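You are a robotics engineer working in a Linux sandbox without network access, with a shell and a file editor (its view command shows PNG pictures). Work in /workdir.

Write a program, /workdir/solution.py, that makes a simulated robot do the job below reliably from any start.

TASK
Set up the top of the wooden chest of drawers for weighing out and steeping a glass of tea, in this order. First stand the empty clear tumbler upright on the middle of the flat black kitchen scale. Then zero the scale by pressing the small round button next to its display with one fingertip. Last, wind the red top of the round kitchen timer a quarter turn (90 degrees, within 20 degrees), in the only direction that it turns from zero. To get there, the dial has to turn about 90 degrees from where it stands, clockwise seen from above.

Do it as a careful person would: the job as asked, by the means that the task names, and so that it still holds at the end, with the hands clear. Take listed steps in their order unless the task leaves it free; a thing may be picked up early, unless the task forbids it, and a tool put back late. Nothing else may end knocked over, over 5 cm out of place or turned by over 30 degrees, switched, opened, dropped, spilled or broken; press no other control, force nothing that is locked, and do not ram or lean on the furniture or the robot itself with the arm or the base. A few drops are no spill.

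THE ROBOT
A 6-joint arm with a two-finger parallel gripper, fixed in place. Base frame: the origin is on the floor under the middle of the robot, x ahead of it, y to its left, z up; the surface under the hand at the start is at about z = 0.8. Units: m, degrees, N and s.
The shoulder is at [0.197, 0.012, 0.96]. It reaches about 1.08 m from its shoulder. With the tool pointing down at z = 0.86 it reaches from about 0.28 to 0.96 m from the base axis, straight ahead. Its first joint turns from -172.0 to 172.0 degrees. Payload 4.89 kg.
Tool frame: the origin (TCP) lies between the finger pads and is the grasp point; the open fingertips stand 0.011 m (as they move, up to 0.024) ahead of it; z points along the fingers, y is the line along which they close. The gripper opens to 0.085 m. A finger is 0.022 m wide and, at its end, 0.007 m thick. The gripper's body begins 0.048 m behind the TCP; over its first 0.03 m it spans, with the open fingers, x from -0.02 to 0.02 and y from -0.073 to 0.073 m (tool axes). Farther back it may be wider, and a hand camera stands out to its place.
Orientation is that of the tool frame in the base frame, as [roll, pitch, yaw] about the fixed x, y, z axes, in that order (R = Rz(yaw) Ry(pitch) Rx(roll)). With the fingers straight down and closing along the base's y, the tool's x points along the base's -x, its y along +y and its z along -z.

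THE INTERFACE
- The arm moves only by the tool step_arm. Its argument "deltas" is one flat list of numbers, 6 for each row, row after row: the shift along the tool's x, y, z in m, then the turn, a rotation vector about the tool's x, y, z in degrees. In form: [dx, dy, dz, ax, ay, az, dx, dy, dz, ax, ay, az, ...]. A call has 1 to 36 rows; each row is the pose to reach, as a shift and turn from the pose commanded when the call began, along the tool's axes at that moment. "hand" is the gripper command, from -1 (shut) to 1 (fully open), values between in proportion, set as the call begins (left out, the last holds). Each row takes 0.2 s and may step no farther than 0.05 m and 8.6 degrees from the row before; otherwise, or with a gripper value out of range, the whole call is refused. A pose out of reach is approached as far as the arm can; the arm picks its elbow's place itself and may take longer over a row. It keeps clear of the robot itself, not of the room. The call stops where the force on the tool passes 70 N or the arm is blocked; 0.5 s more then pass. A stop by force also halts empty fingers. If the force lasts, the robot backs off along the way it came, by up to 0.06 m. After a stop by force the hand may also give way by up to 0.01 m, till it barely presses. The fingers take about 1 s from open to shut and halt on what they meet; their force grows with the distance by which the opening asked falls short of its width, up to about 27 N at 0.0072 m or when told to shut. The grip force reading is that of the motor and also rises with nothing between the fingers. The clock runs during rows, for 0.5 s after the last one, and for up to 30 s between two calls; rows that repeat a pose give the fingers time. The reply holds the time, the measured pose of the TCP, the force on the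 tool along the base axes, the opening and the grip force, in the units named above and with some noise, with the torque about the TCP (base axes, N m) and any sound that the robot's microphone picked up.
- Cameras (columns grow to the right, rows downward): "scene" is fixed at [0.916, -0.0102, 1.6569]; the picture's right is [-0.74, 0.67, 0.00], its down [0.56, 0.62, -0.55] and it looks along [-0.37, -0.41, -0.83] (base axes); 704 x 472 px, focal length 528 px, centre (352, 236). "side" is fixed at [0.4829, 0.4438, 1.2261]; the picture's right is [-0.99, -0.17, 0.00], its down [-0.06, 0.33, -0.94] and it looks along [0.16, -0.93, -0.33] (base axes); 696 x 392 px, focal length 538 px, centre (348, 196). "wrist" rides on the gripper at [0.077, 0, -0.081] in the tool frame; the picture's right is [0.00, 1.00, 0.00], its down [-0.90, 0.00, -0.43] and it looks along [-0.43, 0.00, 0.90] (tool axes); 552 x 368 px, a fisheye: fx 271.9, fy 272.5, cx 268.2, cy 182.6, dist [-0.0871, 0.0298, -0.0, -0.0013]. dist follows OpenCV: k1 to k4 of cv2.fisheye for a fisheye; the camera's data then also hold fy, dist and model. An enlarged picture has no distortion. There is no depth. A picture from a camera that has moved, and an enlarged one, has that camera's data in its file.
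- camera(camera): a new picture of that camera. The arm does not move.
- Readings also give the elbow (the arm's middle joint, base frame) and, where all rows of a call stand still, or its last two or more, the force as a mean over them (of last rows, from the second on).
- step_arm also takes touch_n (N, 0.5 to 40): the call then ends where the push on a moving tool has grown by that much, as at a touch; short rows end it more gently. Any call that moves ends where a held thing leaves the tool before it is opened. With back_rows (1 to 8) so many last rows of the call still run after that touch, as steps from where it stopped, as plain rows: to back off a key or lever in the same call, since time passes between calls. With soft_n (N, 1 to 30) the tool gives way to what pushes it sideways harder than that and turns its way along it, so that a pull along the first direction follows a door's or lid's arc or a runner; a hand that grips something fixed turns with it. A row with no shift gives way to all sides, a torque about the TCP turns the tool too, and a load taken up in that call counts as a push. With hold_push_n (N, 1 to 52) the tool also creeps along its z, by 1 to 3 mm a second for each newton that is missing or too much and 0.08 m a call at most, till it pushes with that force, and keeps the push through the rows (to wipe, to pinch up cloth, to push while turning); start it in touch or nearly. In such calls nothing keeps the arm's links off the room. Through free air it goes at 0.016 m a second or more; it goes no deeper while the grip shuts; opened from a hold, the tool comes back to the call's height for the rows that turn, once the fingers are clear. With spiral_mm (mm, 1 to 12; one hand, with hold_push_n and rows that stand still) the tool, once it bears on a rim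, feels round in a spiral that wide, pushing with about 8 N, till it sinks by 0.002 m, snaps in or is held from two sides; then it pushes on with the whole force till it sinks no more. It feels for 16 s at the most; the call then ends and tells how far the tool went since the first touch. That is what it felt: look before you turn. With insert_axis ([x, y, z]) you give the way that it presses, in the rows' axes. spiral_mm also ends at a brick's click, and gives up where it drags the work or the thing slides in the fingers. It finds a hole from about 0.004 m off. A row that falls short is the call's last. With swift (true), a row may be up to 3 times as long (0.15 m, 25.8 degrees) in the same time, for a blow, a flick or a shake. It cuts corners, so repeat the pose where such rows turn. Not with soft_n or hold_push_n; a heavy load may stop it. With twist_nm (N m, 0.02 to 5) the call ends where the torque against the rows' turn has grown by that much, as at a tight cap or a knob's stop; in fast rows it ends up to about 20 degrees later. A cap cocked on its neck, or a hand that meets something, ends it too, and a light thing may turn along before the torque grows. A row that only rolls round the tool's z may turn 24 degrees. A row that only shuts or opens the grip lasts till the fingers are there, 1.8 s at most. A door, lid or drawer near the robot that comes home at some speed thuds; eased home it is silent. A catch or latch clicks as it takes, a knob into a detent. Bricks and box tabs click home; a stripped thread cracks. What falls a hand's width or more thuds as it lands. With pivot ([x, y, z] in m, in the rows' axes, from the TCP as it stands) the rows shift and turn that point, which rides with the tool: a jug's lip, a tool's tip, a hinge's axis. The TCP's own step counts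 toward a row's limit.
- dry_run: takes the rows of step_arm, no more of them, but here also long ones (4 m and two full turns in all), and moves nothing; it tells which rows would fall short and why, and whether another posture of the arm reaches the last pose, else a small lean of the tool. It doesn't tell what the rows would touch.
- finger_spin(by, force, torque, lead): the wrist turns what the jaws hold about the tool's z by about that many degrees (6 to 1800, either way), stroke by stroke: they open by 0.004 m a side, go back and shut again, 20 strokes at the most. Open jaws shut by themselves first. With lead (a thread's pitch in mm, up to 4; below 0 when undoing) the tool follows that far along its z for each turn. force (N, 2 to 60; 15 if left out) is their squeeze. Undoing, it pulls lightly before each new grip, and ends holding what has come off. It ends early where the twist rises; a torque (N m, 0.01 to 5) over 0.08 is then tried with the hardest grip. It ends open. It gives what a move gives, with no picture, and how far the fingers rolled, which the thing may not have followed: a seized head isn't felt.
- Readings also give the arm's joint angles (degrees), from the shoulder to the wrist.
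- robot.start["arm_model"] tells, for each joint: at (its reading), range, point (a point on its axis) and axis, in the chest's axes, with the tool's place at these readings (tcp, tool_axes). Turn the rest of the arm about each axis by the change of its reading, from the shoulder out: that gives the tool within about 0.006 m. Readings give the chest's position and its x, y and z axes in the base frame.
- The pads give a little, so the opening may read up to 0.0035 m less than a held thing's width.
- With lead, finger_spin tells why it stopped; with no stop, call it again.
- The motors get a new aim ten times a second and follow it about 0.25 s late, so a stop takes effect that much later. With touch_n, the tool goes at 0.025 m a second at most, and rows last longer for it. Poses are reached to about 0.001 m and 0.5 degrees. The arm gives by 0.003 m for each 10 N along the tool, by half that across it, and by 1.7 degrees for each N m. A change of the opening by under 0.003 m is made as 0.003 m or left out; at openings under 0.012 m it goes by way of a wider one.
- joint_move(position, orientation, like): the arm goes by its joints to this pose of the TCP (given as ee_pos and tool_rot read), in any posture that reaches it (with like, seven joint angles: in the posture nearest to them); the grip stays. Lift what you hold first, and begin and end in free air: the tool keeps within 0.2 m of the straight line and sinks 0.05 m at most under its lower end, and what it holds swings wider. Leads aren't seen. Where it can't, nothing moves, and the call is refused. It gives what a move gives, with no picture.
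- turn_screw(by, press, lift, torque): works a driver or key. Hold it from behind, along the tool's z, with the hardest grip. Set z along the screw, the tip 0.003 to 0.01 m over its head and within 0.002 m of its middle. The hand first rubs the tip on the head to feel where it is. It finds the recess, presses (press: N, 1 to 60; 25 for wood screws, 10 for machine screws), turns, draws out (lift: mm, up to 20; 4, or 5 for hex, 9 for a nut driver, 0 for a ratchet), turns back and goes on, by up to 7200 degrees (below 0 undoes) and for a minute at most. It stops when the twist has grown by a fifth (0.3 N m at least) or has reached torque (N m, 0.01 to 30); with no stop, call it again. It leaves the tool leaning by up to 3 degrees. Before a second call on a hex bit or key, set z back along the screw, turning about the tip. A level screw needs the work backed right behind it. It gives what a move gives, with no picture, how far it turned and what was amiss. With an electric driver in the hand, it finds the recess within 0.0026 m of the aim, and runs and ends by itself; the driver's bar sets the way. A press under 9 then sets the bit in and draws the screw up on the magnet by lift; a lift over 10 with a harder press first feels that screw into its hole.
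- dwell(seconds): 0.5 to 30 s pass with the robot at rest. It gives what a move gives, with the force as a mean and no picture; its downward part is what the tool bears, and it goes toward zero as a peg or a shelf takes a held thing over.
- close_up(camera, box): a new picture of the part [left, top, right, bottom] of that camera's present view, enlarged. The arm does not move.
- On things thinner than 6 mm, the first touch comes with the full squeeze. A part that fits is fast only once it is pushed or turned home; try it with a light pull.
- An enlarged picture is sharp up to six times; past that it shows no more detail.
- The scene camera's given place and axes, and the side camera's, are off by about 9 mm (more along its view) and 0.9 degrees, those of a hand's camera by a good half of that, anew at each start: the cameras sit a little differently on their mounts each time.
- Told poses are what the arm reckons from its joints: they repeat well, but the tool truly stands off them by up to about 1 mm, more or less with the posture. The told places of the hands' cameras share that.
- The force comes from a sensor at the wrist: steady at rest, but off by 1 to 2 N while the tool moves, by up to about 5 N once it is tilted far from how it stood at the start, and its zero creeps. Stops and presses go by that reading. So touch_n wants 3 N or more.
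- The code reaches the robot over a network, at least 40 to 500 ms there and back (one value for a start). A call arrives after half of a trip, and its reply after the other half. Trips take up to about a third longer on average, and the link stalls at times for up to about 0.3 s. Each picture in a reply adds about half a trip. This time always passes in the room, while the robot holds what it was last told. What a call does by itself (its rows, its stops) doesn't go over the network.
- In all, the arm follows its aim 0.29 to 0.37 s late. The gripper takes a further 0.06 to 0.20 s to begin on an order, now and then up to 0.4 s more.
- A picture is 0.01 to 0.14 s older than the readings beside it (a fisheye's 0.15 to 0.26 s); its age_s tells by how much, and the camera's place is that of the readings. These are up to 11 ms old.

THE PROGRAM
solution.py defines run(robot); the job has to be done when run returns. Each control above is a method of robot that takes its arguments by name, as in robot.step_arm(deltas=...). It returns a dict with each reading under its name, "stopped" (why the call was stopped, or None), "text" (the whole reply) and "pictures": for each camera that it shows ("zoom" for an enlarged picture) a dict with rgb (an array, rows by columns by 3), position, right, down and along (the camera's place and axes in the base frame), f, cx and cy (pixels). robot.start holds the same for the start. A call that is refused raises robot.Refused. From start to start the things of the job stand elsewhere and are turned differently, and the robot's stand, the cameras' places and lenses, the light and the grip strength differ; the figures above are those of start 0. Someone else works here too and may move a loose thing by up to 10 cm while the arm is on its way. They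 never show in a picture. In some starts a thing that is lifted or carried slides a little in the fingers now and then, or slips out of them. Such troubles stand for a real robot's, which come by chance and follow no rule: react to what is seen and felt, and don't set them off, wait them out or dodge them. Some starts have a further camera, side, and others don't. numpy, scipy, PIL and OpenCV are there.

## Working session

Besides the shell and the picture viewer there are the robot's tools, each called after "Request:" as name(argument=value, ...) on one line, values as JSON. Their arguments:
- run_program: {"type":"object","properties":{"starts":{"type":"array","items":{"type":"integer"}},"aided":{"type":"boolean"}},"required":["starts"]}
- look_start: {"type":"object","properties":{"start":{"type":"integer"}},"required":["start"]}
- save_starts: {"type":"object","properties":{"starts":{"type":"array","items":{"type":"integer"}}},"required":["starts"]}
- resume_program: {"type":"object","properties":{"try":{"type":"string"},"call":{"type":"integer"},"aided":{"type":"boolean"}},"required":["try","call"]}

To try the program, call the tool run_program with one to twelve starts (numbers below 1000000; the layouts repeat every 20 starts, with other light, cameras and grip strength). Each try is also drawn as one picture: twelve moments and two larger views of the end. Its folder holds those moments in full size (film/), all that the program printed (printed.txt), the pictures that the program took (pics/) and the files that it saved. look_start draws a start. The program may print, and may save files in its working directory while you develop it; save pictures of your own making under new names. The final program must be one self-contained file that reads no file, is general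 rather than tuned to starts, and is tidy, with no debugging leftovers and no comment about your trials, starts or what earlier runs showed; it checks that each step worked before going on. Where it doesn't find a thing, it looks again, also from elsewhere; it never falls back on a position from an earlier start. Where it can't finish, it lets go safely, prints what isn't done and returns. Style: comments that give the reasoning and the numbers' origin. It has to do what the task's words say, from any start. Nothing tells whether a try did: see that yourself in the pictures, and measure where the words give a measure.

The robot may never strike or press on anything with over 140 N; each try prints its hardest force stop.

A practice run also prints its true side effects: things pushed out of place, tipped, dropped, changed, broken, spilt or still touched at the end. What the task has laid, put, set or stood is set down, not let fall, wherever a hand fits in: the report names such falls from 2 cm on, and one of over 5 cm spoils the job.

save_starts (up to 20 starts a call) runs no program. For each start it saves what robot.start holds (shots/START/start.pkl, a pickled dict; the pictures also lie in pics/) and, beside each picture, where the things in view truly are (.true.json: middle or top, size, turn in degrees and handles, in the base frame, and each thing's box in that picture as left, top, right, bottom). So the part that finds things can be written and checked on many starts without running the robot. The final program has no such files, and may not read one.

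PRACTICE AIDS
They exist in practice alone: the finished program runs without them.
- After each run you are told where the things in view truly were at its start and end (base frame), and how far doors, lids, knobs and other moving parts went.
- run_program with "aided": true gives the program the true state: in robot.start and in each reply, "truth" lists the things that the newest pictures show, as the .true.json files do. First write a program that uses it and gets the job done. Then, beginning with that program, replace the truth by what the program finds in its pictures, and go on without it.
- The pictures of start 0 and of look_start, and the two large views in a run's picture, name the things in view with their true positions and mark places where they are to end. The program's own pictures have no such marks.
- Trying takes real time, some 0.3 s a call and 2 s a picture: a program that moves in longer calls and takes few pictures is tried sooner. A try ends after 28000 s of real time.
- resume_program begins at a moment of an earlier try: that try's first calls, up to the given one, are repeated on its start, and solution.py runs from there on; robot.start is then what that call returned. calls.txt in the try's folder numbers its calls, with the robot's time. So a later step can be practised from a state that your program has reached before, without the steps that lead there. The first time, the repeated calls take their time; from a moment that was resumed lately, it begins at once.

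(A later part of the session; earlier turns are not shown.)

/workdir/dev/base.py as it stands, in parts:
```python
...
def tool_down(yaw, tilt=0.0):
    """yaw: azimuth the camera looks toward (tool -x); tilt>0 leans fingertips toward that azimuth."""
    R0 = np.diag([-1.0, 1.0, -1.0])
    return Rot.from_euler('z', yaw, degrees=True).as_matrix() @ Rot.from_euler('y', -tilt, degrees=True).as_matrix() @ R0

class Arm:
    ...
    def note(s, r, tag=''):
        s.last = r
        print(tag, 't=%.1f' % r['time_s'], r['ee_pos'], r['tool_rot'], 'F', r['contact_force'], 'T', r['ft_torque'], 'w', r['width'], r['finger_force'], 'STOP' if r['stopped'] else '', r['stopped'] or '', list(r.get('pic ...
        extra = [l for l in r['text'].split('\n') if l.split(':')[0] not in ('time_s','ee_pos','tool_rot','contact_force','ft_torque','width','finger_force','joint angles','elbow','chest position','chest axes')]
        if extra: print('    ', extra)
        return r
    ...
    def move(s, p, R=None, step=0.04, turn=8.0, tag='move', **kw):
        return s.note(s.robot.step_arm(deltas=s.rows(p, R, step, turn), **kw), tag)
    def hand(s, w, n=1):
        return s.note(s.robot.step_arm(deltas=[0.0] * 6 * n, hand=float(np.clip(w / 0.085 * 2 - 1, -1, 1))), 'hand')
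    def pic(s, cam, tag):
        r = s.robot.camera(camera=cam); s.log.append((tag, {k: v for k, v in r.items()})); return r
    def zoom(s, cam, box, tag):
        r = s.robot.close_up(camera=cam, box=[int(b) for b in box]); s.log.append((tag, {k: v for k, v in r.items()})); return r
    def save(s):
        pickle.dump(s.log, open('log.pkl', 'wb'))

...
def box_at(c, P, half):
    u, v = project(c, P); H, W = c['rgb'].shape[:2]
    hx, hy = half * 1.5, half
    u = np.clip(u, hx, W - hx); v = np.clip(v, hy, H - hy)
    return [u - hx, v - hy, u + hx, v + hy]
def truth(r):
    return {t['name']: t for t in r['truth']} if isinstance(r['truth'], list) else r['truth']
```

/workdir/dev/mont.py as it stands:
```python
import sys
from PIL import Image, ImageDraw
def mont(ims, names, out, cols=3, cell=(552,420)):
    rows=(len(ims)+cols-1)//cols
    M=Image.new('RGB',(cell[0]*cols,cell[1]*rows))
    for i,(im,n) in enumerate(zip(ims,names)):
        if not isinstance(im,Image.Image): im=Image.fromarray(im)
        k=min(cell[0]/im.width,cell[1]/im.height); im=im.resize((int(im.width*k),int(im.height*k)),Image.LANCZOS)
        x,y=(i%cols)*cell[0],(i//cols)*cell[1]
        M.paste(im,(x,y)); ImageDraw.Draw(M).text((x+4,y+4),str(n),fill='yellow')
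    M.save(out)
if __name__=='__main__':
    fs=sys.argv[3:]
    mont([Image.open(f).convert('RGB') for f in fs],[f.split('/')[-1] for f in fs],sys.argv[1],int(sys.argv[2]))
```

View /workdir/pics/a.png

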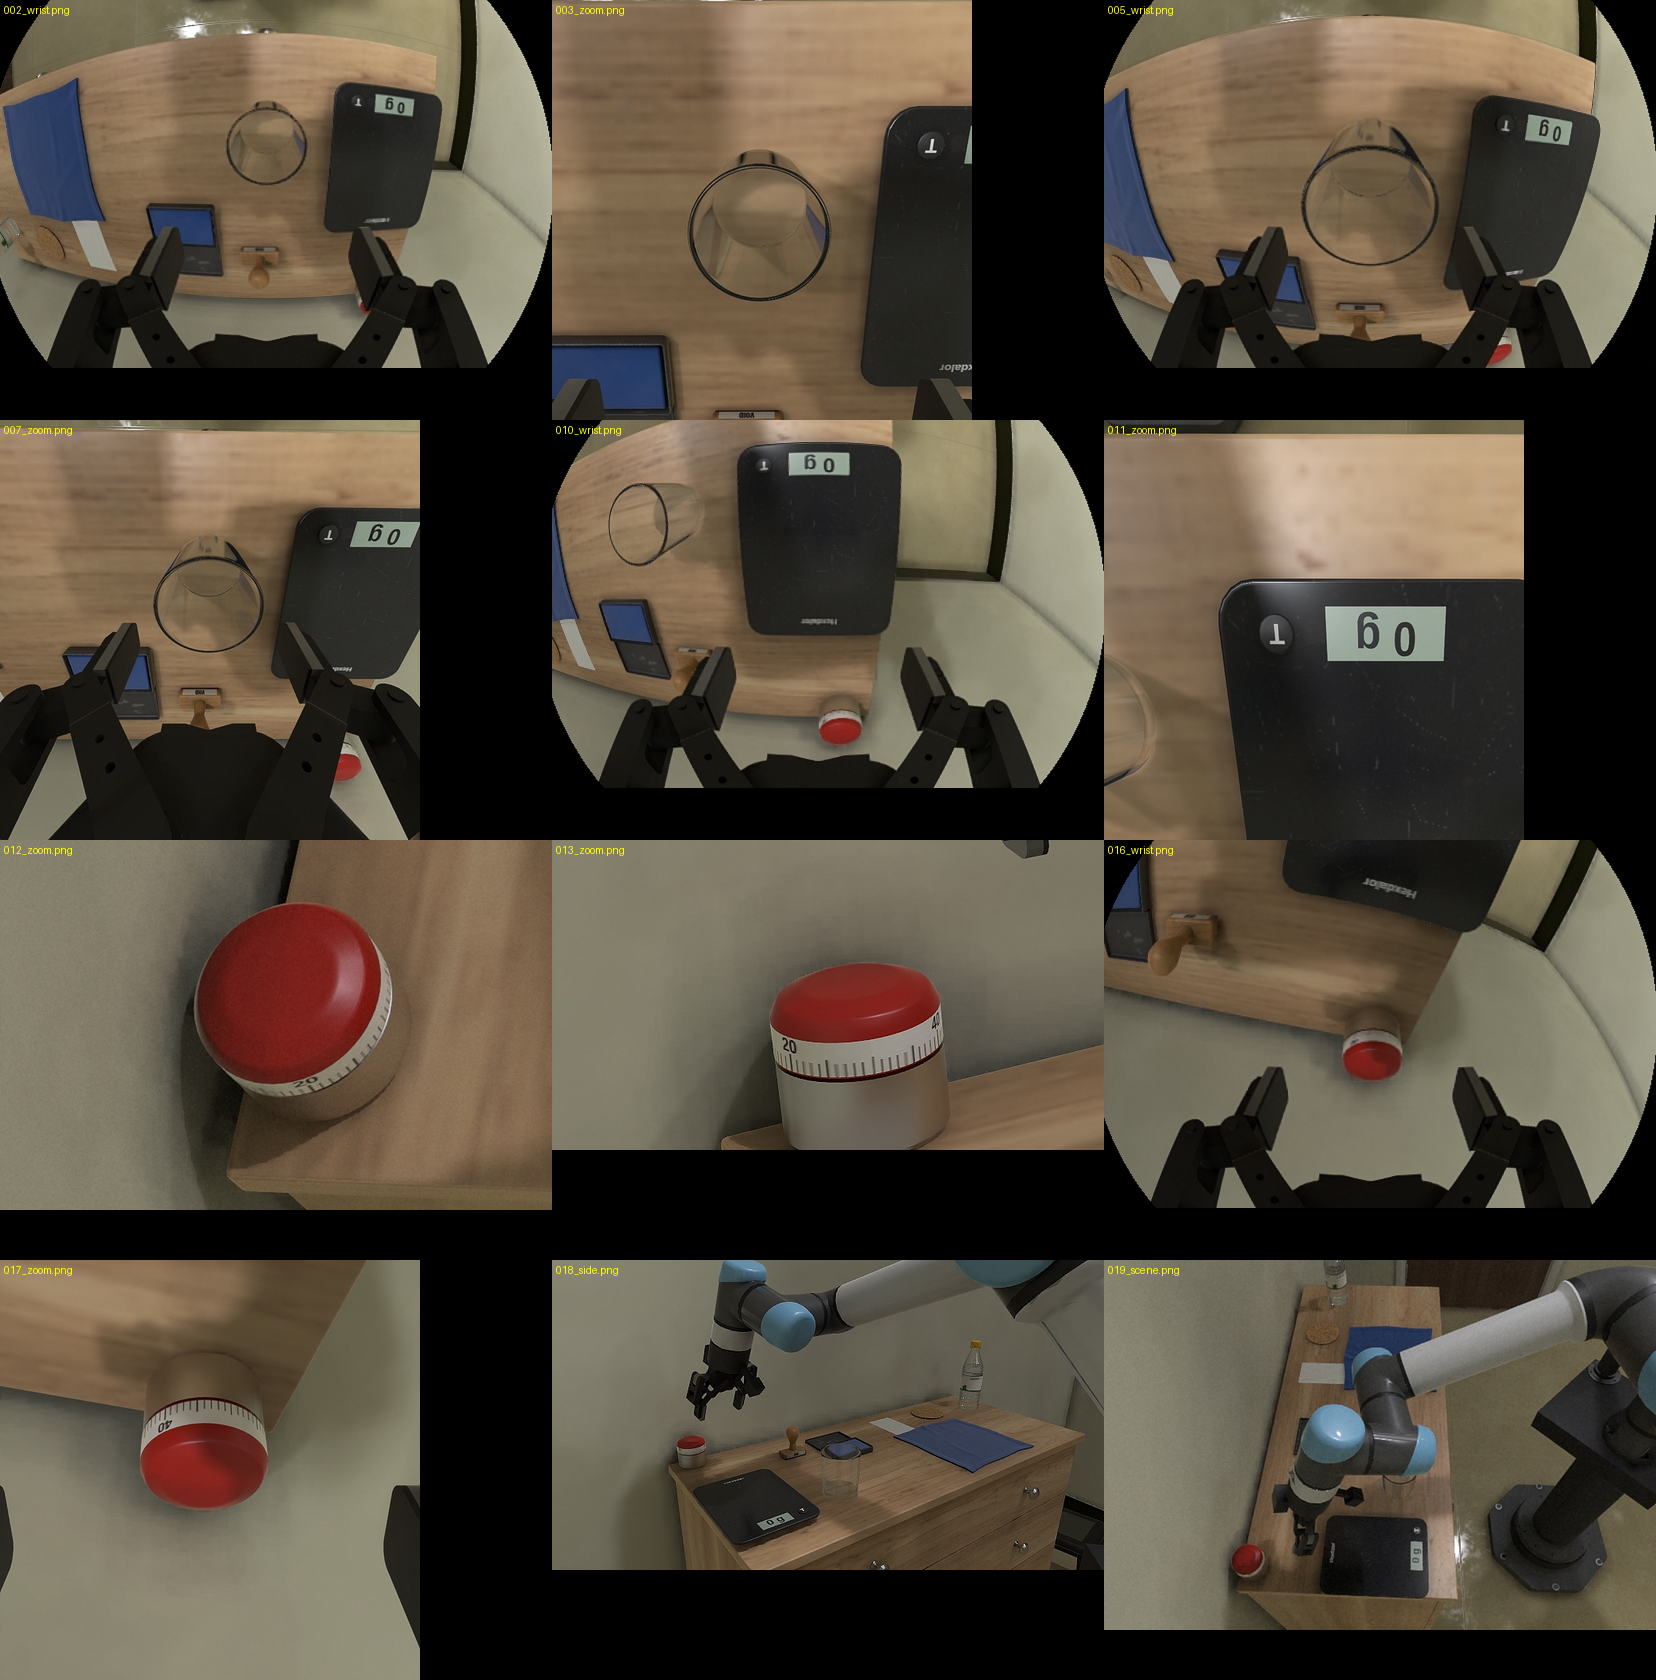

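```bash
cd /workdir; sed -i "s/'elbow','chest position'/'elbow',\"joints allow a turn about the tool's z of\",'chest position'/" dev/base.py; cat > dev/e2.py <<'E'
def run(robot):
    a = Arm(robot)
    T = truth(robot.start)
    g = np.array(T['tumbler']['centre']); pan = np.array(T['kitchen scale pan']['top']); dial = np.array(T['dial']['centre']); btn = np.array(T['kitchen scale tare button']['centre'])
    sc = robot.start['pictures']['scene']; sd = robot.start['pictures']['side']
    R = tool_down(-45)
    a.move([g[0], g[1], 1.0], R)
    a.move([g[0], g[1], 0.915], R)
    a.pic('wrist', 'pre')
    a.move([g[0], g[1], 0.872], R, step=0.005, touch_n=4)
    a.pic('wrist', 'in')
    a.hand(0.0)
    a.note(robot.dwell(seconds=0.5))
    r = a.pic('wrist', 'held'); print(truth(r)['tumbler'])
    a.zoom('side', box_at(sd, g + [0, 0, 0.04], 70), 'side')
    a.move([g[0], g[1], 0.872 + 0.03], R, step=0.01)
    a.note(robot.dwell(seconds=0.5))
    a.move([pan[0], pan[1], 0.872 + 0.03], R, step=0.02)
    a.note(robot.dwell(seconds=0.5))
    r = a.pic('wrist', 'held2'); print(truth(r)['tumbler'])
    a.move([pan[0], pan[1], 0.872 + 0.012], R, step=0.002, touch_n=3)
    a.note(robot.dwell(seconds=0.5))
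    a.hand(0.085)
    a.note(robot.dwell(seconds=0.5))
    a.move([pan[0], pan[1], 0.95], R, step=0.01)
    r = a.pic('wrist', 'placed'); print(truth(r)['tumbler'])
    # button: fingers in line with the scale's long side, outer finger off the scale
    a.move([pan[0], pan[1], 1.0], R)
    a.hand(0.04)
    R = tool_down(-45)
    a.move([btn[0], btn[1], 1.0], R)
    tip = np.array([0, 0.0235, 0.02])
    p = btn + [0, 0, 0.002] - R @ tip
    a.move(p + [0, 0, 0.02], R)
    r = a.pic('wrist', 'b0')
    a.move(p - [0, 0, 0.006], R, step=0.001, touch_n=5)
    a.note(robot.dwell(seconds=0.5))
    r = a.pic('wrist', 'b1'); print(truth(r).get('kitchen scale tare button'))
    a.zoom('side', box_at(sd, btn + [0, 0, 0.03], 50), 'side')
    a.move(p + [0, 0, 0.15], R)
    a.note(robot.dwell(seconds=0.5))
    r = a.pic('wrist', 'b2')
    a.save()
E
cat dev/base.py dev/e2.py > solution.py
```

```text
(no output)
```

Request:
run_program(starts=[0], aided=true)

```text
start 0: the program ran to its end; ended at 44 s after 32 calls; force stops 0; side effects: none; picture: runs/003_start0/film.png
truly, at the start (base frame, m): tumbler middle [0.589, -0.305, 0.846], turned -71.0 degrees; kitchen scale pan top [0.753, -0.231, 0.818], turned -135.0 degrees; kitchen scale tare button middle [0.641, -0.197, 0.819], slid to -0.0 (shut 0.0, open 0.002); dial middle [0.942, -0.376, 0.848], turned to 0.0 degrees (shut 0.0, open 355.0); microfibre cloth middle [0.317, -0.623, 0.803], its own corners [[0.313, -0.44, 0.803], [0.139, -0.62, 0.803], [0.319, -0.797, 0.803], [0.492, -0.617, 0.804]], 100% lying open; index card middle [0.495, -0.707, 0.8], turned -45.0 degrees; lid middle [0.26, -0.925, 1.01], turned -45.0 degrees; top chest drawer middle [0.436, -0.507, 0.679], slid to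 0.0 (shut 0.0, open 0.343); coaster middle [0.395, -0.833, 0.803], turned -45.0 degrees; water bottle middle [0.26, -0.925, 0.906], turned -45.0 degrees; ink pad middle [0.627, -0.529, 0.808], turned -135.0 degrees
truly, at the end (base frame, m): tumbler middle [0.753, -0.23, 0.864], turned -71.0 degrees; kitchen scale pan top [0.753, -0.231, 0.818], turned -135.0 degrees; kitchen scale tare button middle [0.641, -0.197, 0.819], slid to -0.0 (shut 0.0, open 0.002); dial middle [0.942, -0.376, 0.848], turned to 0.0 degrees (shut 0.0, open 355.0); kitchen scale middle [0.74, -0.218, 0.809], turned -135.0 degrees; rubber stamp middle [0.726, -0.459, 0.839], turned -135.0 degrees; ink pad middle [0.627, -0.529, 0.808], turned -135.0 degrees; kitchen timer middle [0.942, -0.376, 0.817], turned 36.0 degrees
truly, parts that move: kitchen scale tare button slides from 0 (shut) to 2 (open) mm: -0 at the start, -0 to 1.5 on the way, -0 at the end; dial turns from 0 (shut) to 355 (open) degrees: 0 at the start, 0 to 0 on the way, 0 at the end; top chest drawer slides from 0 (shut) to 343 (open) mm: 0 at the start, 0 to 0 on the way, 0 at the end; second chest drawer slides from 0 (shut) to 343 (open) mm: 0 at the start, 0 to 0 on the way, 0 at the end
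ine, as far along as the tool got []
     ["stopped in row 8: the force on the tool changed by as much as was asked; the commanded pose now lies on the row's line, as far along as the tool got"]
 t=22.7 [0.753, -0.2312, 0.8915] [-180.0, 0.0, 135.0] F [0.3, 0.0, -2.2] T [-0.04, 0.06, -0.01] w 0.0772 26.1   []
     ['mean force: [0.12, -0.14, -2.31]']
hand t=24.1 [0.753, -0.2313, 0.8916] [-180.0, 0.0, 135.0] F [0.3, -0.2, 0.3] T [-0.01, 0.06, -0.02] w 0.0853 0.1   []
     ['mean force: [0.08, -0.1, -0.49]']
 t=25.2 [0.753, -0.2312, 0.8915] [-180.0, 0.0, 135.0] F [-0.1, 0.0, 0.4] T [-0.05, 0.01, -0.02] w 0.0853 0.1   []
     ['mean force: [0.05, -0.14, 0.33]']
move t=27.4 [0.7531, -0.2311, 0.9502] [-180.0, 0.0, 135.0] F [0.3, -0.1, -0.1] T [0.0, 0.06, 0.0] w 0.0853 0.1   []
{'name': 'tumbler', 'centre': [0.753, -0.23, 0.864], 'size': [0.08, 0.078, 0.092], 'yaw': -71.0, 'tilt': 0, 'foot_top_z': [0.818, 0.91]}
move t=28.9 [0.7528, -0.2311, 0.9995] [-180.0, 0.0, 135.0] F [-0.2, 0.2, -0.3] T [-0.04, -0.05, -0.01] w 0.0853 0.1   []
hand t=30.4 [0.7529, -0.2312, 0.9995] [-180.0, 0.0, 135.0] F [-0.2, 0.1, -0.8] T [-0.04, -0.05, -0.01] w 0.0403 0.0   []
     ['mean force: [-0.2, 0.01, -0.47]']
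move t=31.8 [0.6402, -0.1973, 1.0006] [179.9, 0.1, 135.0] F [-0.1, 0.0, 0.0] T [-0.01, 0.0, -0.01] w 0.0403 0.1   []
move t=33.4 [0.6248, -0.2132, 0.8605] [180.0, -0.4, 135.0] F [0.2, 0.2, 0.4] T [-0.06, 0.01, 0.0] w 0.0403 0.1   []
move t=39.1 [0.6244, -0.2135, 0.8418] [179.9, 0.2, 135.0] F [0.5, 0.3, 2.8] T [-0.06, 0.05, -0.02] w 0.0403 0.3 STOP stopped in row 24: the force on the tool changed by as much as was asked; the commanded pose now lies on the row's line, as far along as the tool got []
     ['heard: click', "stopped in row 24: the force on the tool changed by as much as was asked; the commanded pose now lies on the row's line, as far along as the tool got"]
 t=40.2 [0.6244, -0.2134, 0.8419] [179.9, 0.2, 135.0] F [0.3, -0.4, 2.5] T [0.04, 0.03, -0.01] w 0.0403 0.1   []
     ['mean force: [0.25, -0.28, 2.37]']
{'name': 'kitchen scale tare button', 'centre': [0.641, -0.197, 0.818], 'handles': [[0.641, -0.197, 0.819]], 'moves': 'slides', 'axis': [0.0, 0.0, -1.0], 'now': 0.0015, 'shut_open': [0.0, 0.002]}
move t=42.4 [0.6248, -0.2135, 0.9906] [180.0, 0.0, 135.1] F [0.0, 0.0, 0.2] T [-0.02, 0.02, -0.02] w 0.0403 0.0   []
 t=43.5 [0.6249, -0.2136, 0.9904] [179.9, -0.1, 135.1] F [0.2, 0.0, 0.1] T [-0.04, 0.05, -0.02] w 0.0403 0.1   []
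     ['mean force: [0.15, 0.04, 0.3]']
```

```bash
cd /workdir; head -22 runs/003_start0/printed.txt | cut -c1-200; python3 dev/mont.py pics/a.png 3 $(ls runs/003_start0/pics/*.png | grep -v 000_ | tail -n +2)
```

```text
move t=3.9 [0.5883, -0.3055, 1.0002] [179.9, 0.2, 135.0] F [-0.3, -0.6, 0.3] T [0.04, -0.03, 0.01] w 0.0853 0.1   []
move t=6.1 [0.5891, -0.3046, 0.9146] [179.9, 0.0, 135.0] F [-0.2, 0.3, 0.1] T [-0.07, -0.03, -0.01] w 0.0853 0.1   []
move t=8.9 [0.5896, -0.3049, 0.8726] [179.9, -0.1, 135.0] F [0.3, 0.0, 0.2] T [-0.03, 0.04, 0.01] w 0.0853 0.1   []
hand t=11.1 [0.5894, -0.3052, 0.873] [-179.7, 0.0, 135.0] F [-0.3, 0.2, 2.7] T [-0.15, 0.13, 0.01] w 0.0772 27.1   []
     ['mean force: [-0.16, 0.0, 2.29]']
 t=12.3 [0.5894, -0.3052, 0.873] [-179.7, 0.0, 135.0] F [-0.3, -0.2, 2.8] T [-0.11, 0.13, 0.01] w 0.0772 26.5   []
     ['mean force: [-0.24, -0.04, 2.82]']
{'name': 'tumbler', 'centre': [0.589, -0.305, 0.846], 'size': [0.08, 0.078, 0.092], 'yaw': -71.0, 'tilt': 0, 'foot_top_z': [0.8, 0.892]}
move t=14.1 [0.5888, -0.3047, 0.9016] [-180.0, 0.0, 135.0] F [-0.2, 0.3, -3.1] T [-0.07, -0.03, -0.01] w 0.0772 26.8   []
 t=15.3 [0.5888, -0.3047, 0.9014] [-180.0, 0.0, 135.0] F [-0.1, -0.1, -3.1] T [0.0, -0.03, -0.02] w 0.0772 26.2   []
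     ['mean force: [0.07, -0.01, -3.08]']
move t=17.9 [0.7534, -0.2308, 0.9016] [-180.0, -0.1, 135.0] F [-0.4, 0.2, -2.2] T [-0.04, -0.07, 0.0] w 0.0772 26.8   []
 t=19.1 [0.7531, -0.2312, 0.902] [-180.0, 0.0, 135.0] F [0.1, -0.3, -2.7] T [0.02, 0.0, -0.01] w 0.0772 26.6   []
     ['mean force: [-0.12, -0.35, -2.49]']
{'name': 'tumbler', 'centre': [0.753, -0.23, 0.875], 'size': [0.08, 0.078, 0.092], 'yaw': -71.0, 'tilt': 0, 'foot_top_z': [0.828, 0.921]}
move t=21.6 [0.753, -0.2312, 0.8914] [-180.0, -0.1, 135.0] F [0.2, 0.1, -2.0] T [-0.05, 0.04, -0.01] w 0.0772 26.6 STOP stopped in row 8: the force on the tool changed by as much as was asked; the com
     ["stopped in row 8: the force on the tool changed by as much as was asked; the commanded pose now lies on the row's line, as far along as the tool got"]
 t=22.7 [0.753, -0.2312, 0.8915] [-180.0, 0.0, 135.0] F [0.3, 0.0, -2.2] T [-0.04, 0.06, -0.01] w 0.0772 26.1   []
     ['mean force: [0.12, -0.14, -2.31]']
hand t=24.1 [0.753, -0.2313, 0.8916] [-180.0, 0.0, 135.0] F [0.3, -0.2, 0.3] T [-0.01, 0.06, -0.02] w 0.0853 0.1   []
     ['mean force: [0.08, -0.1, -0.49]']
 t=25.2 [0.753, -0.2312, 0.8915] [-180.0, 0.0, 135.0] F [-0.1, 0.0, 0.4] T [-0.05, 0.01, -0.02] w 0.0853 0.1   []
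```

View /workdir/pics/a.png

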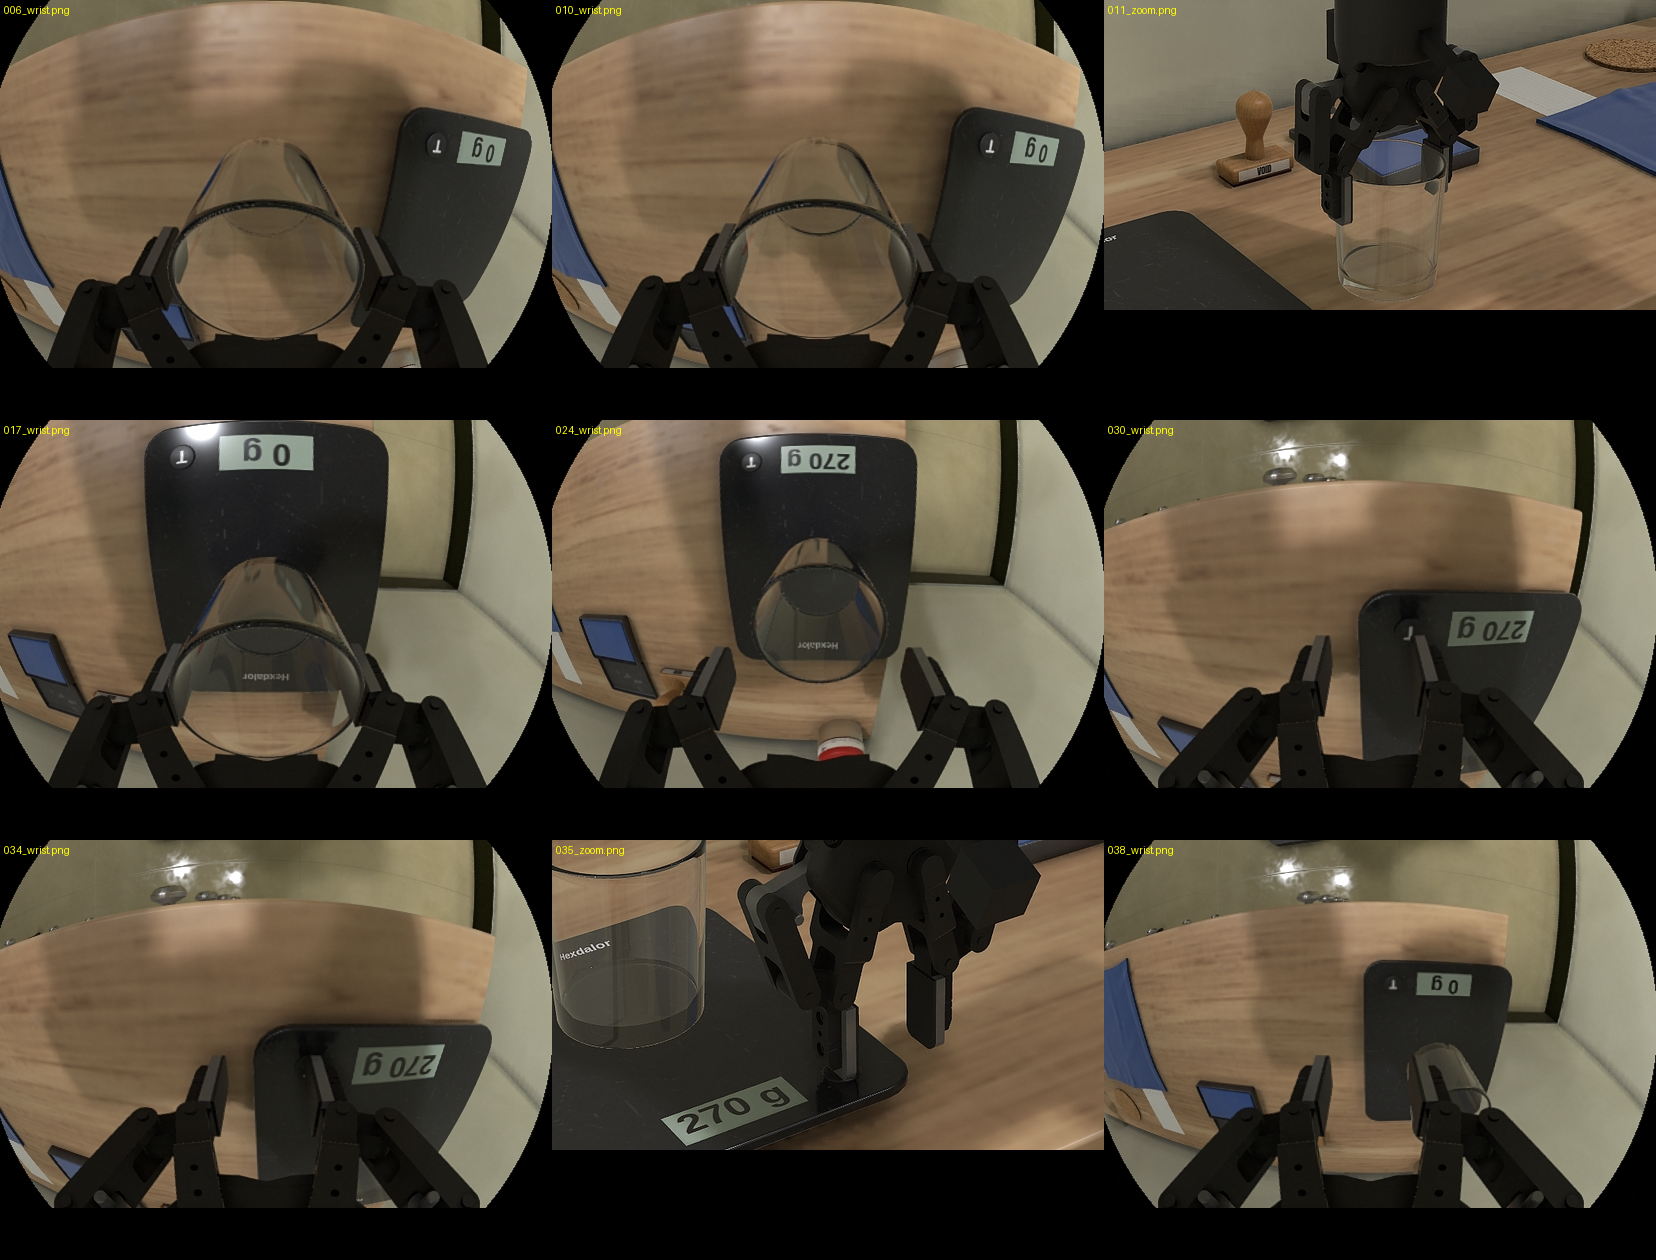

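```bash
cd /workdir; cat > dev/e3.py <<'E'
def run(robot):
    a = Arm(robot)
    T = truth(robot.start)
    dial = np.array(T['dial']['centre'])
    sc = robot.start['pictures']['scene']; sd = robot.start['pictures']['side']
    n = np.array([1, -1, 0]) / np.sqrt(2); t = np.array([1, 1, 0]) / np.sqrt(2)
    a.move([0.6, -0.4, 1.05], tool_down(-45))
    a.move(0.80 * n + 0.25 * t + [0, 0, 0.98], tool_down(-45, 60), hand=-1)
    a.move(0.90 * n + 0.25 * t + [0, 0, 0.98], tool_down(-45, 60))
    a.move(1.02 * n + 0.25 * t + [0, 0, 0.98], tool_down(-45, 60), step=0.004, touch_n=3)
    print('wall tcp d', a.p @ n)
    a.move(0.80 * n + 0.25 * t + [0, 0, 0.98], tool_down(-45, 60))
    tilt = 22
    R = tool_down(-30, tilt)
    p = dial + [0, 0, 0.006]
    a.move(p - R[:, 2] * 0.12, R, hand=0.8)
    r = a.pic('wrist', 'd0'); a.zoom('wrist', box_at(r['pictures']['wrist'], dial, 60), 'dz')
    a.move(p - R[:, 2] * 0.04, R)
    r = a.pic('wrist', 'd0'); a.zoom('wrist', box_at(r['pictures']['wrist'], dial, 80), 'dz')
    a.move(p, R, step=0.005, touch_n=4)
    for k in range(3):
        a.hand(0.0)
        r = a.pic('wrist', 'g'); print({n: t for n, t in truth(r).items() if n in ('dial', 'kitchen timer')})
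        if k == 0: a.zoom('side', box_at(sd, dial + [0, 0, 0.03], 50), 'side')
        rv = a.R.T @ np.array([0, 0, -30.0])
        a.note(robot.step_arm(deltas=[float(v) for j in range(1, 7) for v in np.r_[0, 0, 0, rv * j / 6]]), 'turn')
        a.note(robot.dwell(seconds=0.5))
        r = a.pic('wrist', 'g'); print({n: t for n, t in truth(r).items() if n in ('dial', 'kitchen timer')})
        if k == 0: a.zoom('scene', box_at(sc, dial + [0, 0, 0.03], 70), 'side')
        a.hand(0.0765)
        a.move(p, R, turn=6)
    a.move(p - R[:, 2] * 0.04, R)
    r = a.pic('wrist', 'd0'); a.zoom('wrist', box_at(r['pictures']['wrist'], dial, 80), 'dz')
    a.move(p - R[:, 2] * 0.12, R)
    a.note(robot.dwell(seconds=20))
    r = a.pic('wrist', 'g'); print({n: t for n, t in truth(r).items() if n in ('dial', 'kitchen timer')})
    a.save()
E
cat dev/base.py dev/e3.py > solution.py
```

```text
(no output)
```

Request:
run_program(starts=[0], aided=true)

```text
start 0: the program ran to its end; ended at 69 s after 41 calls; force stops 0; side effects: none; picture: runs/004_start0/film.png
truly, at the start (base frame, m): tumbler middle [0.589, -0.305, 0.846], turned -71.0 degrees; kitchen scale pan top [0.753, -0.231, 0.818], turned -135.0 degrees; kitchen scale tare button middle [0.641, -0.197, 0.819], slid to -0.0 (shut 0.0, open 0.002); dial middle [0.942, -0.376, 0.848], turned to 0.0 degrees (shut 0.0, open 355.0); microfibre cloth middle [0.317, -0.623, 0.803], its own corners [[0.313, -0.44, 0.803], [0.139, -0.62, 0.803], [0.319, -0.797, 0.803], [0.492, -0.617, 0.804]], 100% lying open; index card middle [0.495, -0.707, 0.8], turned -45.0 degrees; lid middle [0.26, -0.925, 1.01], turned -45.0 degrees; top chest drawer middle [0.436, -0.507, 0.679], slid to 0.0 (shut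 0.0, open 0.343); coaster middle [0.395, -0.833, 0.803], turned -45.0 degrees; water bottle middle [0.26, -0.925, 0.906], turned -45.0 degrees; ink pad middle [0.627, -0.529, 0.808], turned -135.0 degrees
truly, at the end (base frame, m): tumbler middle [0.589, -0.305, 0.846], turned -71.0 degrees; kitchen scale pan top [0.753, -0.231, 0.818], turned -135.0 degrees; kitchen scale tare button middle [0.641, -0.197, 0.819], slid to -0.0 (shut 0.0, open 0.002); dial middle [0.942, -0.376, 0.848], turned to 0.0 degrees (shut 0.0, open 355.0); kitchen timer middle [0.942, -0.376, 0.817], turned -53.0 degrees; rubber stamp middle [0.726, -0.459, 0.839], turned -135.0 degrees; kitchen scale middle [0.74, -0.218, 0.809], turned -135.0 degrees; ink pad middle [0.627, -0.529, 0.808], turned -135.0 degrees
truly, parts that move: kitchen scale tare button slides from 0 (shut) to 2 (open) mm: -0 at the start, -0 to -0 on the way, -0 at the end; dial turns from 0 (shut) to 355 (open) degrees: 0 at the start, 0 to 0.1 on the way, 0 at the end; top chest drawer slides from 0 (shut) to 343 (open) mm: 0 at the start, 0 to 0 on the way, 0 at the end
'size': [0.062, 0.062, 0.034], 'yaw': -24.0, 'tilt': 0, 'foot_top_z': [0.8, 0.835]}}
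hand t=34.3 [0.9418, -0.3762, 0.8537] [-179.9, 22.0, 119.9] F [1.5, 0.0, -1.8] T [-0.11, 0.17, -0.15] w 0.0772 0.1   []
     ['mean force: [1.39, -0.12, -1.67]']
move t=36.2 [0.9417, -0.3757, 0.8541] [-180.0, 22.0, 149.8] F [1.5, 0.0, -0.9] T [-0.05, 0.14, -0.12] w 0.0772 0.1   []
hand t=38.2 [0.9417, -0.3757, 0.8543] [180.0, 22.0, 149.7] F [1.5, -0.2, -0.6] T [-0.02, 0.16, -0.11] w 0.0617 26.4   []
     ['mean force: [1.58, -0.12, -0.61]']
{'dial': {'name': 'dial', 'centre': [0.942, -0.376, 0.848], 'moves': 'turns', 'axis': [0.0, 0.0, -1.0], 'pivot': [0.942, -0.376, 0.839], 'now': -0.0, 'shut_open': [0.0, 355.0]}, 'kitchen timer': {'name': 'kitchen timer', 'centre': [0.942, -0.376, 0.817], 'size': [0.062, 0.062, 0.034], 'yaw': -24.0, 'tilt': 0, 'foot_top_z': [0.8, 0.834]}}
turn t=40.5 [0.9419, -0.3762, 0.8543] [180.0, 21.9, 120.1] F [1.0, -1.1, -1.6] T [-0.08, 0.19, -0.09] w 0.0617 26.5   []
 t=41.6 [0.942, -0.376, 0.8543] [180.0, 21.9, 120.1] F [1.3, -1.0, -1.5] T [-0.08, 0.25, -0.12] w 0.0617 26.4   []
     ['mean force: [1.24, -0.91, -1.63]']
{'dial': {'name': 'dial', 'centre': [0.942, -0.376, 0.848], 'moves': 'turns', 'axis': [0.0, 0.0, -1.0], 'pivot': [0.942, -0.376, 0.839], 'now': 0.0, 'shut_open': [0.0, 355.0]}, 'kitchen timer': {'name': 'kitchen timer', 'centre': [0.942, -0.376, 0.817], 'size': [0.062, 0.062, 0.034], 'yaw': -53.0, 'tilt': 0, 'foot_top_z': [0.8, 0.835]}}
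hand t=43.2 [0.942, -0.376, 0.8544] [180.0, 21.9, 120.1] F [1.7, -0.4, -1.7] T [-0.07, 0.17, -0.13] w 0.0769 0.0   []
     ['mean force: [1.45, -0.43, -1.64]']
move t=45.0 [0.942, -0.3761, 0.8538] [-180.0, 22.3, 149.8] F [1.4, -0.5, -1.0] T [0.02, 0.14, -0.08] w 0.0769 0.0   []
move t=46.2 [0.9293, -0.3686, 0.8906] [179.9, 21.9, 150.2] F [1.6, -0.4, -1.1] T [-0.01, 0.16, -0.13] w 0.0769 0.1   []
move t=48.0 [0.9031, -0.3531, 0.965] [179.8, 21.9, 149.7] F [2.4, -0.5, -0.7] T [0.01, 0.28, -0.11] w 0.0769 0.0   []
 t=68.7 [0.9033, -0.3531, 0.9653] [179.9, 21.9, 149.7] F [1.9, -0.9, -1.2] T [0.04, 0.19, -0.08] w 0.0769 0.1   []
     ['mean force: [2.29, -0.63, -1.12]']
{'dial': {'name': 'dial', 'centre': [0.942, -0.376, 0.848], 'moves': 'turns', 'axis': [0.0, 0.0, -1.0], 'pivot': [0.942, -0.376, 0.839], 'now': 0.0, 'shut_open': [0.0, 355.0]}, 'kitchen timer': {'name': 'kitchen timer', 'centre': [0.942, -0.376, 0.817], 'size': [0.062, 0.062, 0.034], 'yaw': -53.0, 'tilt': 0, 'foot_top_z': [0.8, 0.834]}}
```

```bash
cd /workdir; head -24 runs/004_start0/printed.txt | cut -c1-170; ls runs/004_start0/pics/*.png | grep -v 000_ | tr '\n' ' '; python3 dev/mont.py pics/a.png 3 $(ls runs/004_start0/pics/*.png | grep -v 000_ | sed -n '3,8p;13,15p')
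```

```text
move t=2.9 [0.6005, -0.3996, 1.0501] [-179.8, 0.0, 135.0] F [-0.4, -0.3, -0.1] T [-0.01, -0.08, -0.01] w 0.0853 0.1   []
move t=5.2 [0.7423, -0.3886, 0.9806] [179.9, 59.8, 134.9] F [2.7, -0.7, -2.9] T [-0.22, -0.09, -0.35] w 0.0 21.4   []
move t=6.6 [0.8127, -0.4604, 0.9801] [-180.0, 60.1, 134.9] F [2.8, -0.4, -2.7] T [-0.25, -0.06, -0.4] w 0.0 22.0   []
move t=9.9 [0.8438, -0.4907, 0.9817] [179.9, 60.2, 134.9] F [2.2, 0.6, -2.7] T [-0.32, -0.09, -0.45] w 0.0 21.4 STOP stopped in row 13: the force on the tool changed by a
     ["stopped in row 13: the force on the tool changed by as much as was asked; the commanded pose now lies on the row's line, as far along as the tool got"]
wall tcp d 0.9436339994934475
move t=11.5 [0.743, -0.3888, 0.9786] [179.8, 60.2, 134.9] F [3.2, -1.1, -2.4] T [-0.16, -0.03, -0.37] w 0.0 21.9   []
move t=13.5 [0.9022, -0.3536, 0.9649] [-179.8, 21.5, 149.9] F [1.6, -0.2, -0.6] T [-0.03, 0.18, -0.1] w 0.0772 0.0   []
move t=15.1 [0.9297, -0.369, 0.8914] [179.7, 22.4, 150.2] F [1.8, -0.6, -1.0] T [-0.01, 0.19, -0.09] w 0.0772 0.1   []
move t=18.1 [0.9421, -0.376, 0.8542] [-179.9, 21.8, 149.9] F [2.0, -0.1, -0.6] T [-0.04, 0.24, -0.1] w 0.0772 0.1   []
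hand t=20.1 [0.9426, -0.3759, 0.8544] [-179.9, 21.7, 149.9] F [1.3, -0.5, -0.3] T [-0.05, 0.17, -0.1] w 0.0617 25.9   []
     ['mean force: [1.41, -0.57, -0.53]']
{'dial': {'name': 'dial', 'centre': [0.943, -0.375, 0.848], 'moves': 'turns', 'axis': [0.0, 0.0, -1.0], 'pivot': [0.943, -0.375, 0.839], 'now': 0.0, 'shut_open': [0.0, 35
turn t=22.6 [0.9421, -0.3759, 0.8544] [-179.9, 21.8, 120.1] F [0.1, -0.6, -1.2] T [-0.09, 0.09, -0.08] w 0.0617 26.5   []
 t=23.7 [0.9422, -0.3758, 0.8544] [-179.9, 21.8, 120.1] F [0.3, -0.1, -1.9] T [-0.15, 0.12, -0.1] w 0.0617 26.9   []
     ['mean force: [0.38, -0.4, -1.44]']
{'dial': {'name': 'dial', 'centre': [0.942, -0.375, 0.848], 'moves': 'turns', 'axis': [0.0, 0.0, -1.0], 'pivot': [0.942, -0.375, 0.839], 'now': 0.0, 'shut_open': [0.0, 35
hand t=25.5 [0.9422, -0.3758, 0.8544] [-179.9, 21.8, 120.1] F [1.1, -0.3, -1.7] T [-0.08, 0.13, -0.09] w 0.0769 0.1   []
     ['mean force: [0.81, -0.14, -1.5]']
move t=27.3 [0.9418, -0.3762, 0.8534] [-179.8, 22.2, 149.9] F [1.3, -0.1, -0.9] T [-0.04, 0.16, -0.1] w 0.0769 0.0   []
hand t=29.3 [0.9418, -0.376, 0.8536] [-179.9, 22.1, 149.8] F [1.5, -0.3, -0.5] T [0.0, 0.19, -0.1] w 0.062 26.4   []
     ['mean force: [1.49, -0.26, -0.79]']
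{'dial': {'name': 'dial', 'centre': [0.942, -0.376, 0.848], 'moves': 'turns', 'axis': [0.0, 0.0, -1.0], 'pivot': [0.942, -0.376, 0.839], 'now': 0.1, 'shut_open': [0.0, 35
turn t=31.5 [0.9419, -0.3763, 0.8536] [-180.0, 22.0, 119.9] F [1.3, 0.5, -1.7] T [-0.11, 0.15, -0.14] w 0.062 26.8   []
runs/004_start0/pics/009_wrist.png runs/004_start0/pics/010_zoom.png runs/004_start0/pics/012_wrist.png runs/004_start0/pics/013_zoom.png runs/004_start0/pics/017_wrist.png runs/004_start0/pics/018_zoom.png runs/004_start0/pics/022_wrist.png runs/004_start0/pics/023_zoom.png runs/004_start0/pics/028_wrist.png runs/004_start0/pics/031_wrist.png runs/004_start0/pics/036_wrist.png runs/004_start0/pics/040_wrist.png runs/004_start0/pics/044_wrist.png runs/004_start0/pics/045_zoom.png runs/004_start0/pics/050_wrist.png 
```

View /workdir/pics/a.png

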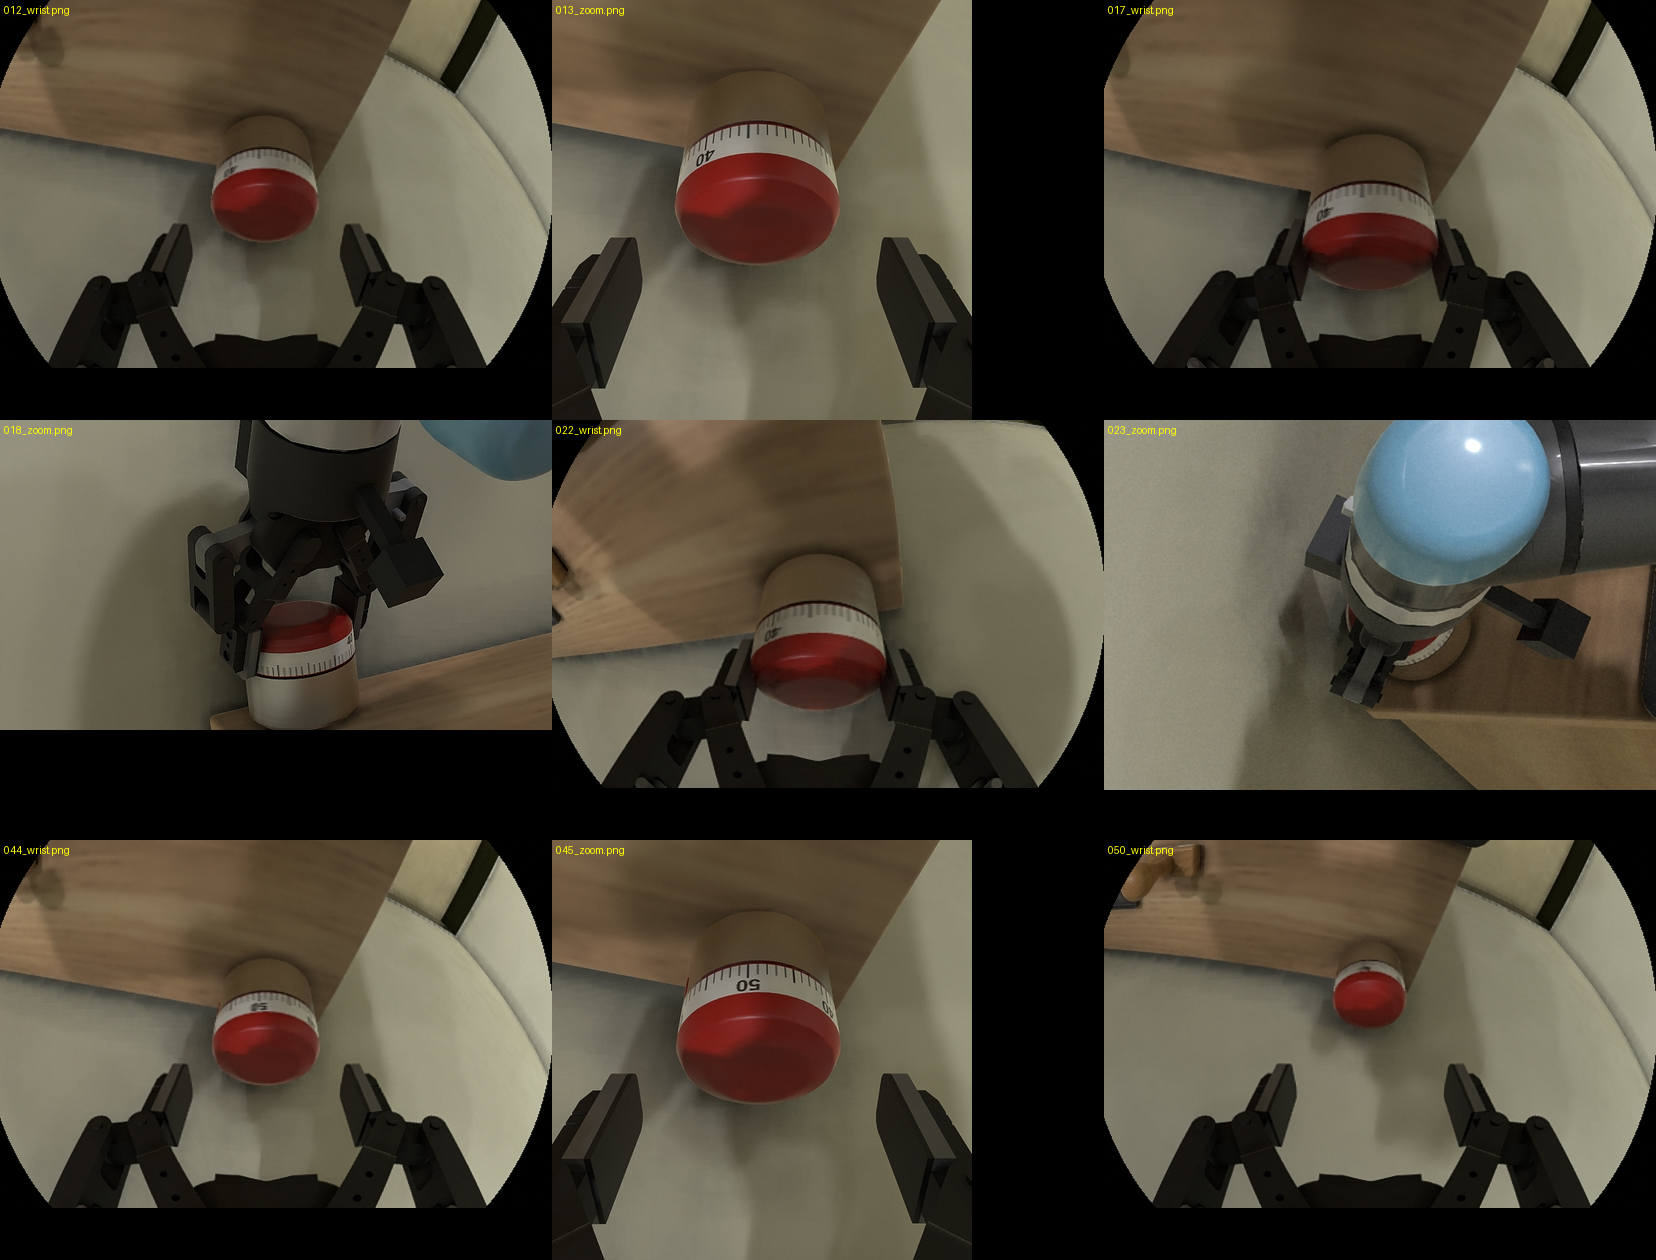

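```bash
cd /workdir; cat > dev/e4.py <<'E'
def st(r):
    T = truth(r); return (T['dial']['now'], T['dial']['centre'], T.get('kitchen timer', {}).get('yaw'))
def run(robot):
    a = Arm(robot)
    T = truth(robot.start)
    dial = np.array(T['dial']['centre'])
    a.move([0.6, -0.4, 1.05], tool_down(-45))
    tilt = 22
    R = tool_down(-30, tilt)
    p = dial + [0, 0, 0.009]
    a.move(p - R[:, 2] * 0.12, R, hand=0.8)
    a.move(p - R[:, 2] * 0.04, R)
    a.move(p, R, step=0.005, touch_n=4)
    for dz in (0.001, 0.002, 0.003, 0.004, 0.006):
        print('=== dz', dz)
        a.hand(0.0)
        a.move(a.p - [0, 0, dz], None)
        r = a.note(robot.dwell(seconds=0.5)); print(st(r))
        rv = a.R.T @ np.array([0, 0, -30.0])
        a.note(robot.step_arm(deltas=[float(v) for j in range(1, 7) for v in np.r_[0, 0, 0, rv * j / 6]]), 'turn')
        r = a.note(robot.dwell(seconds=0.5))
        r = a.pic('wrist', 'g'); print(st(r))
        a.hand(0.0765)
        a.move(p, R, turn=6)
        r = a.pic('wrist', 'g'); print(st(r))
    a.move(p - R[:, 2] * 0.12, R)
    a.note(robot.dwell(seconds=30))
    r = a.pic('wrist', 'g'); print(st(r))
E
cat dev/base.py dev/e4.py > solution.py
```

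```text
(no output)
```

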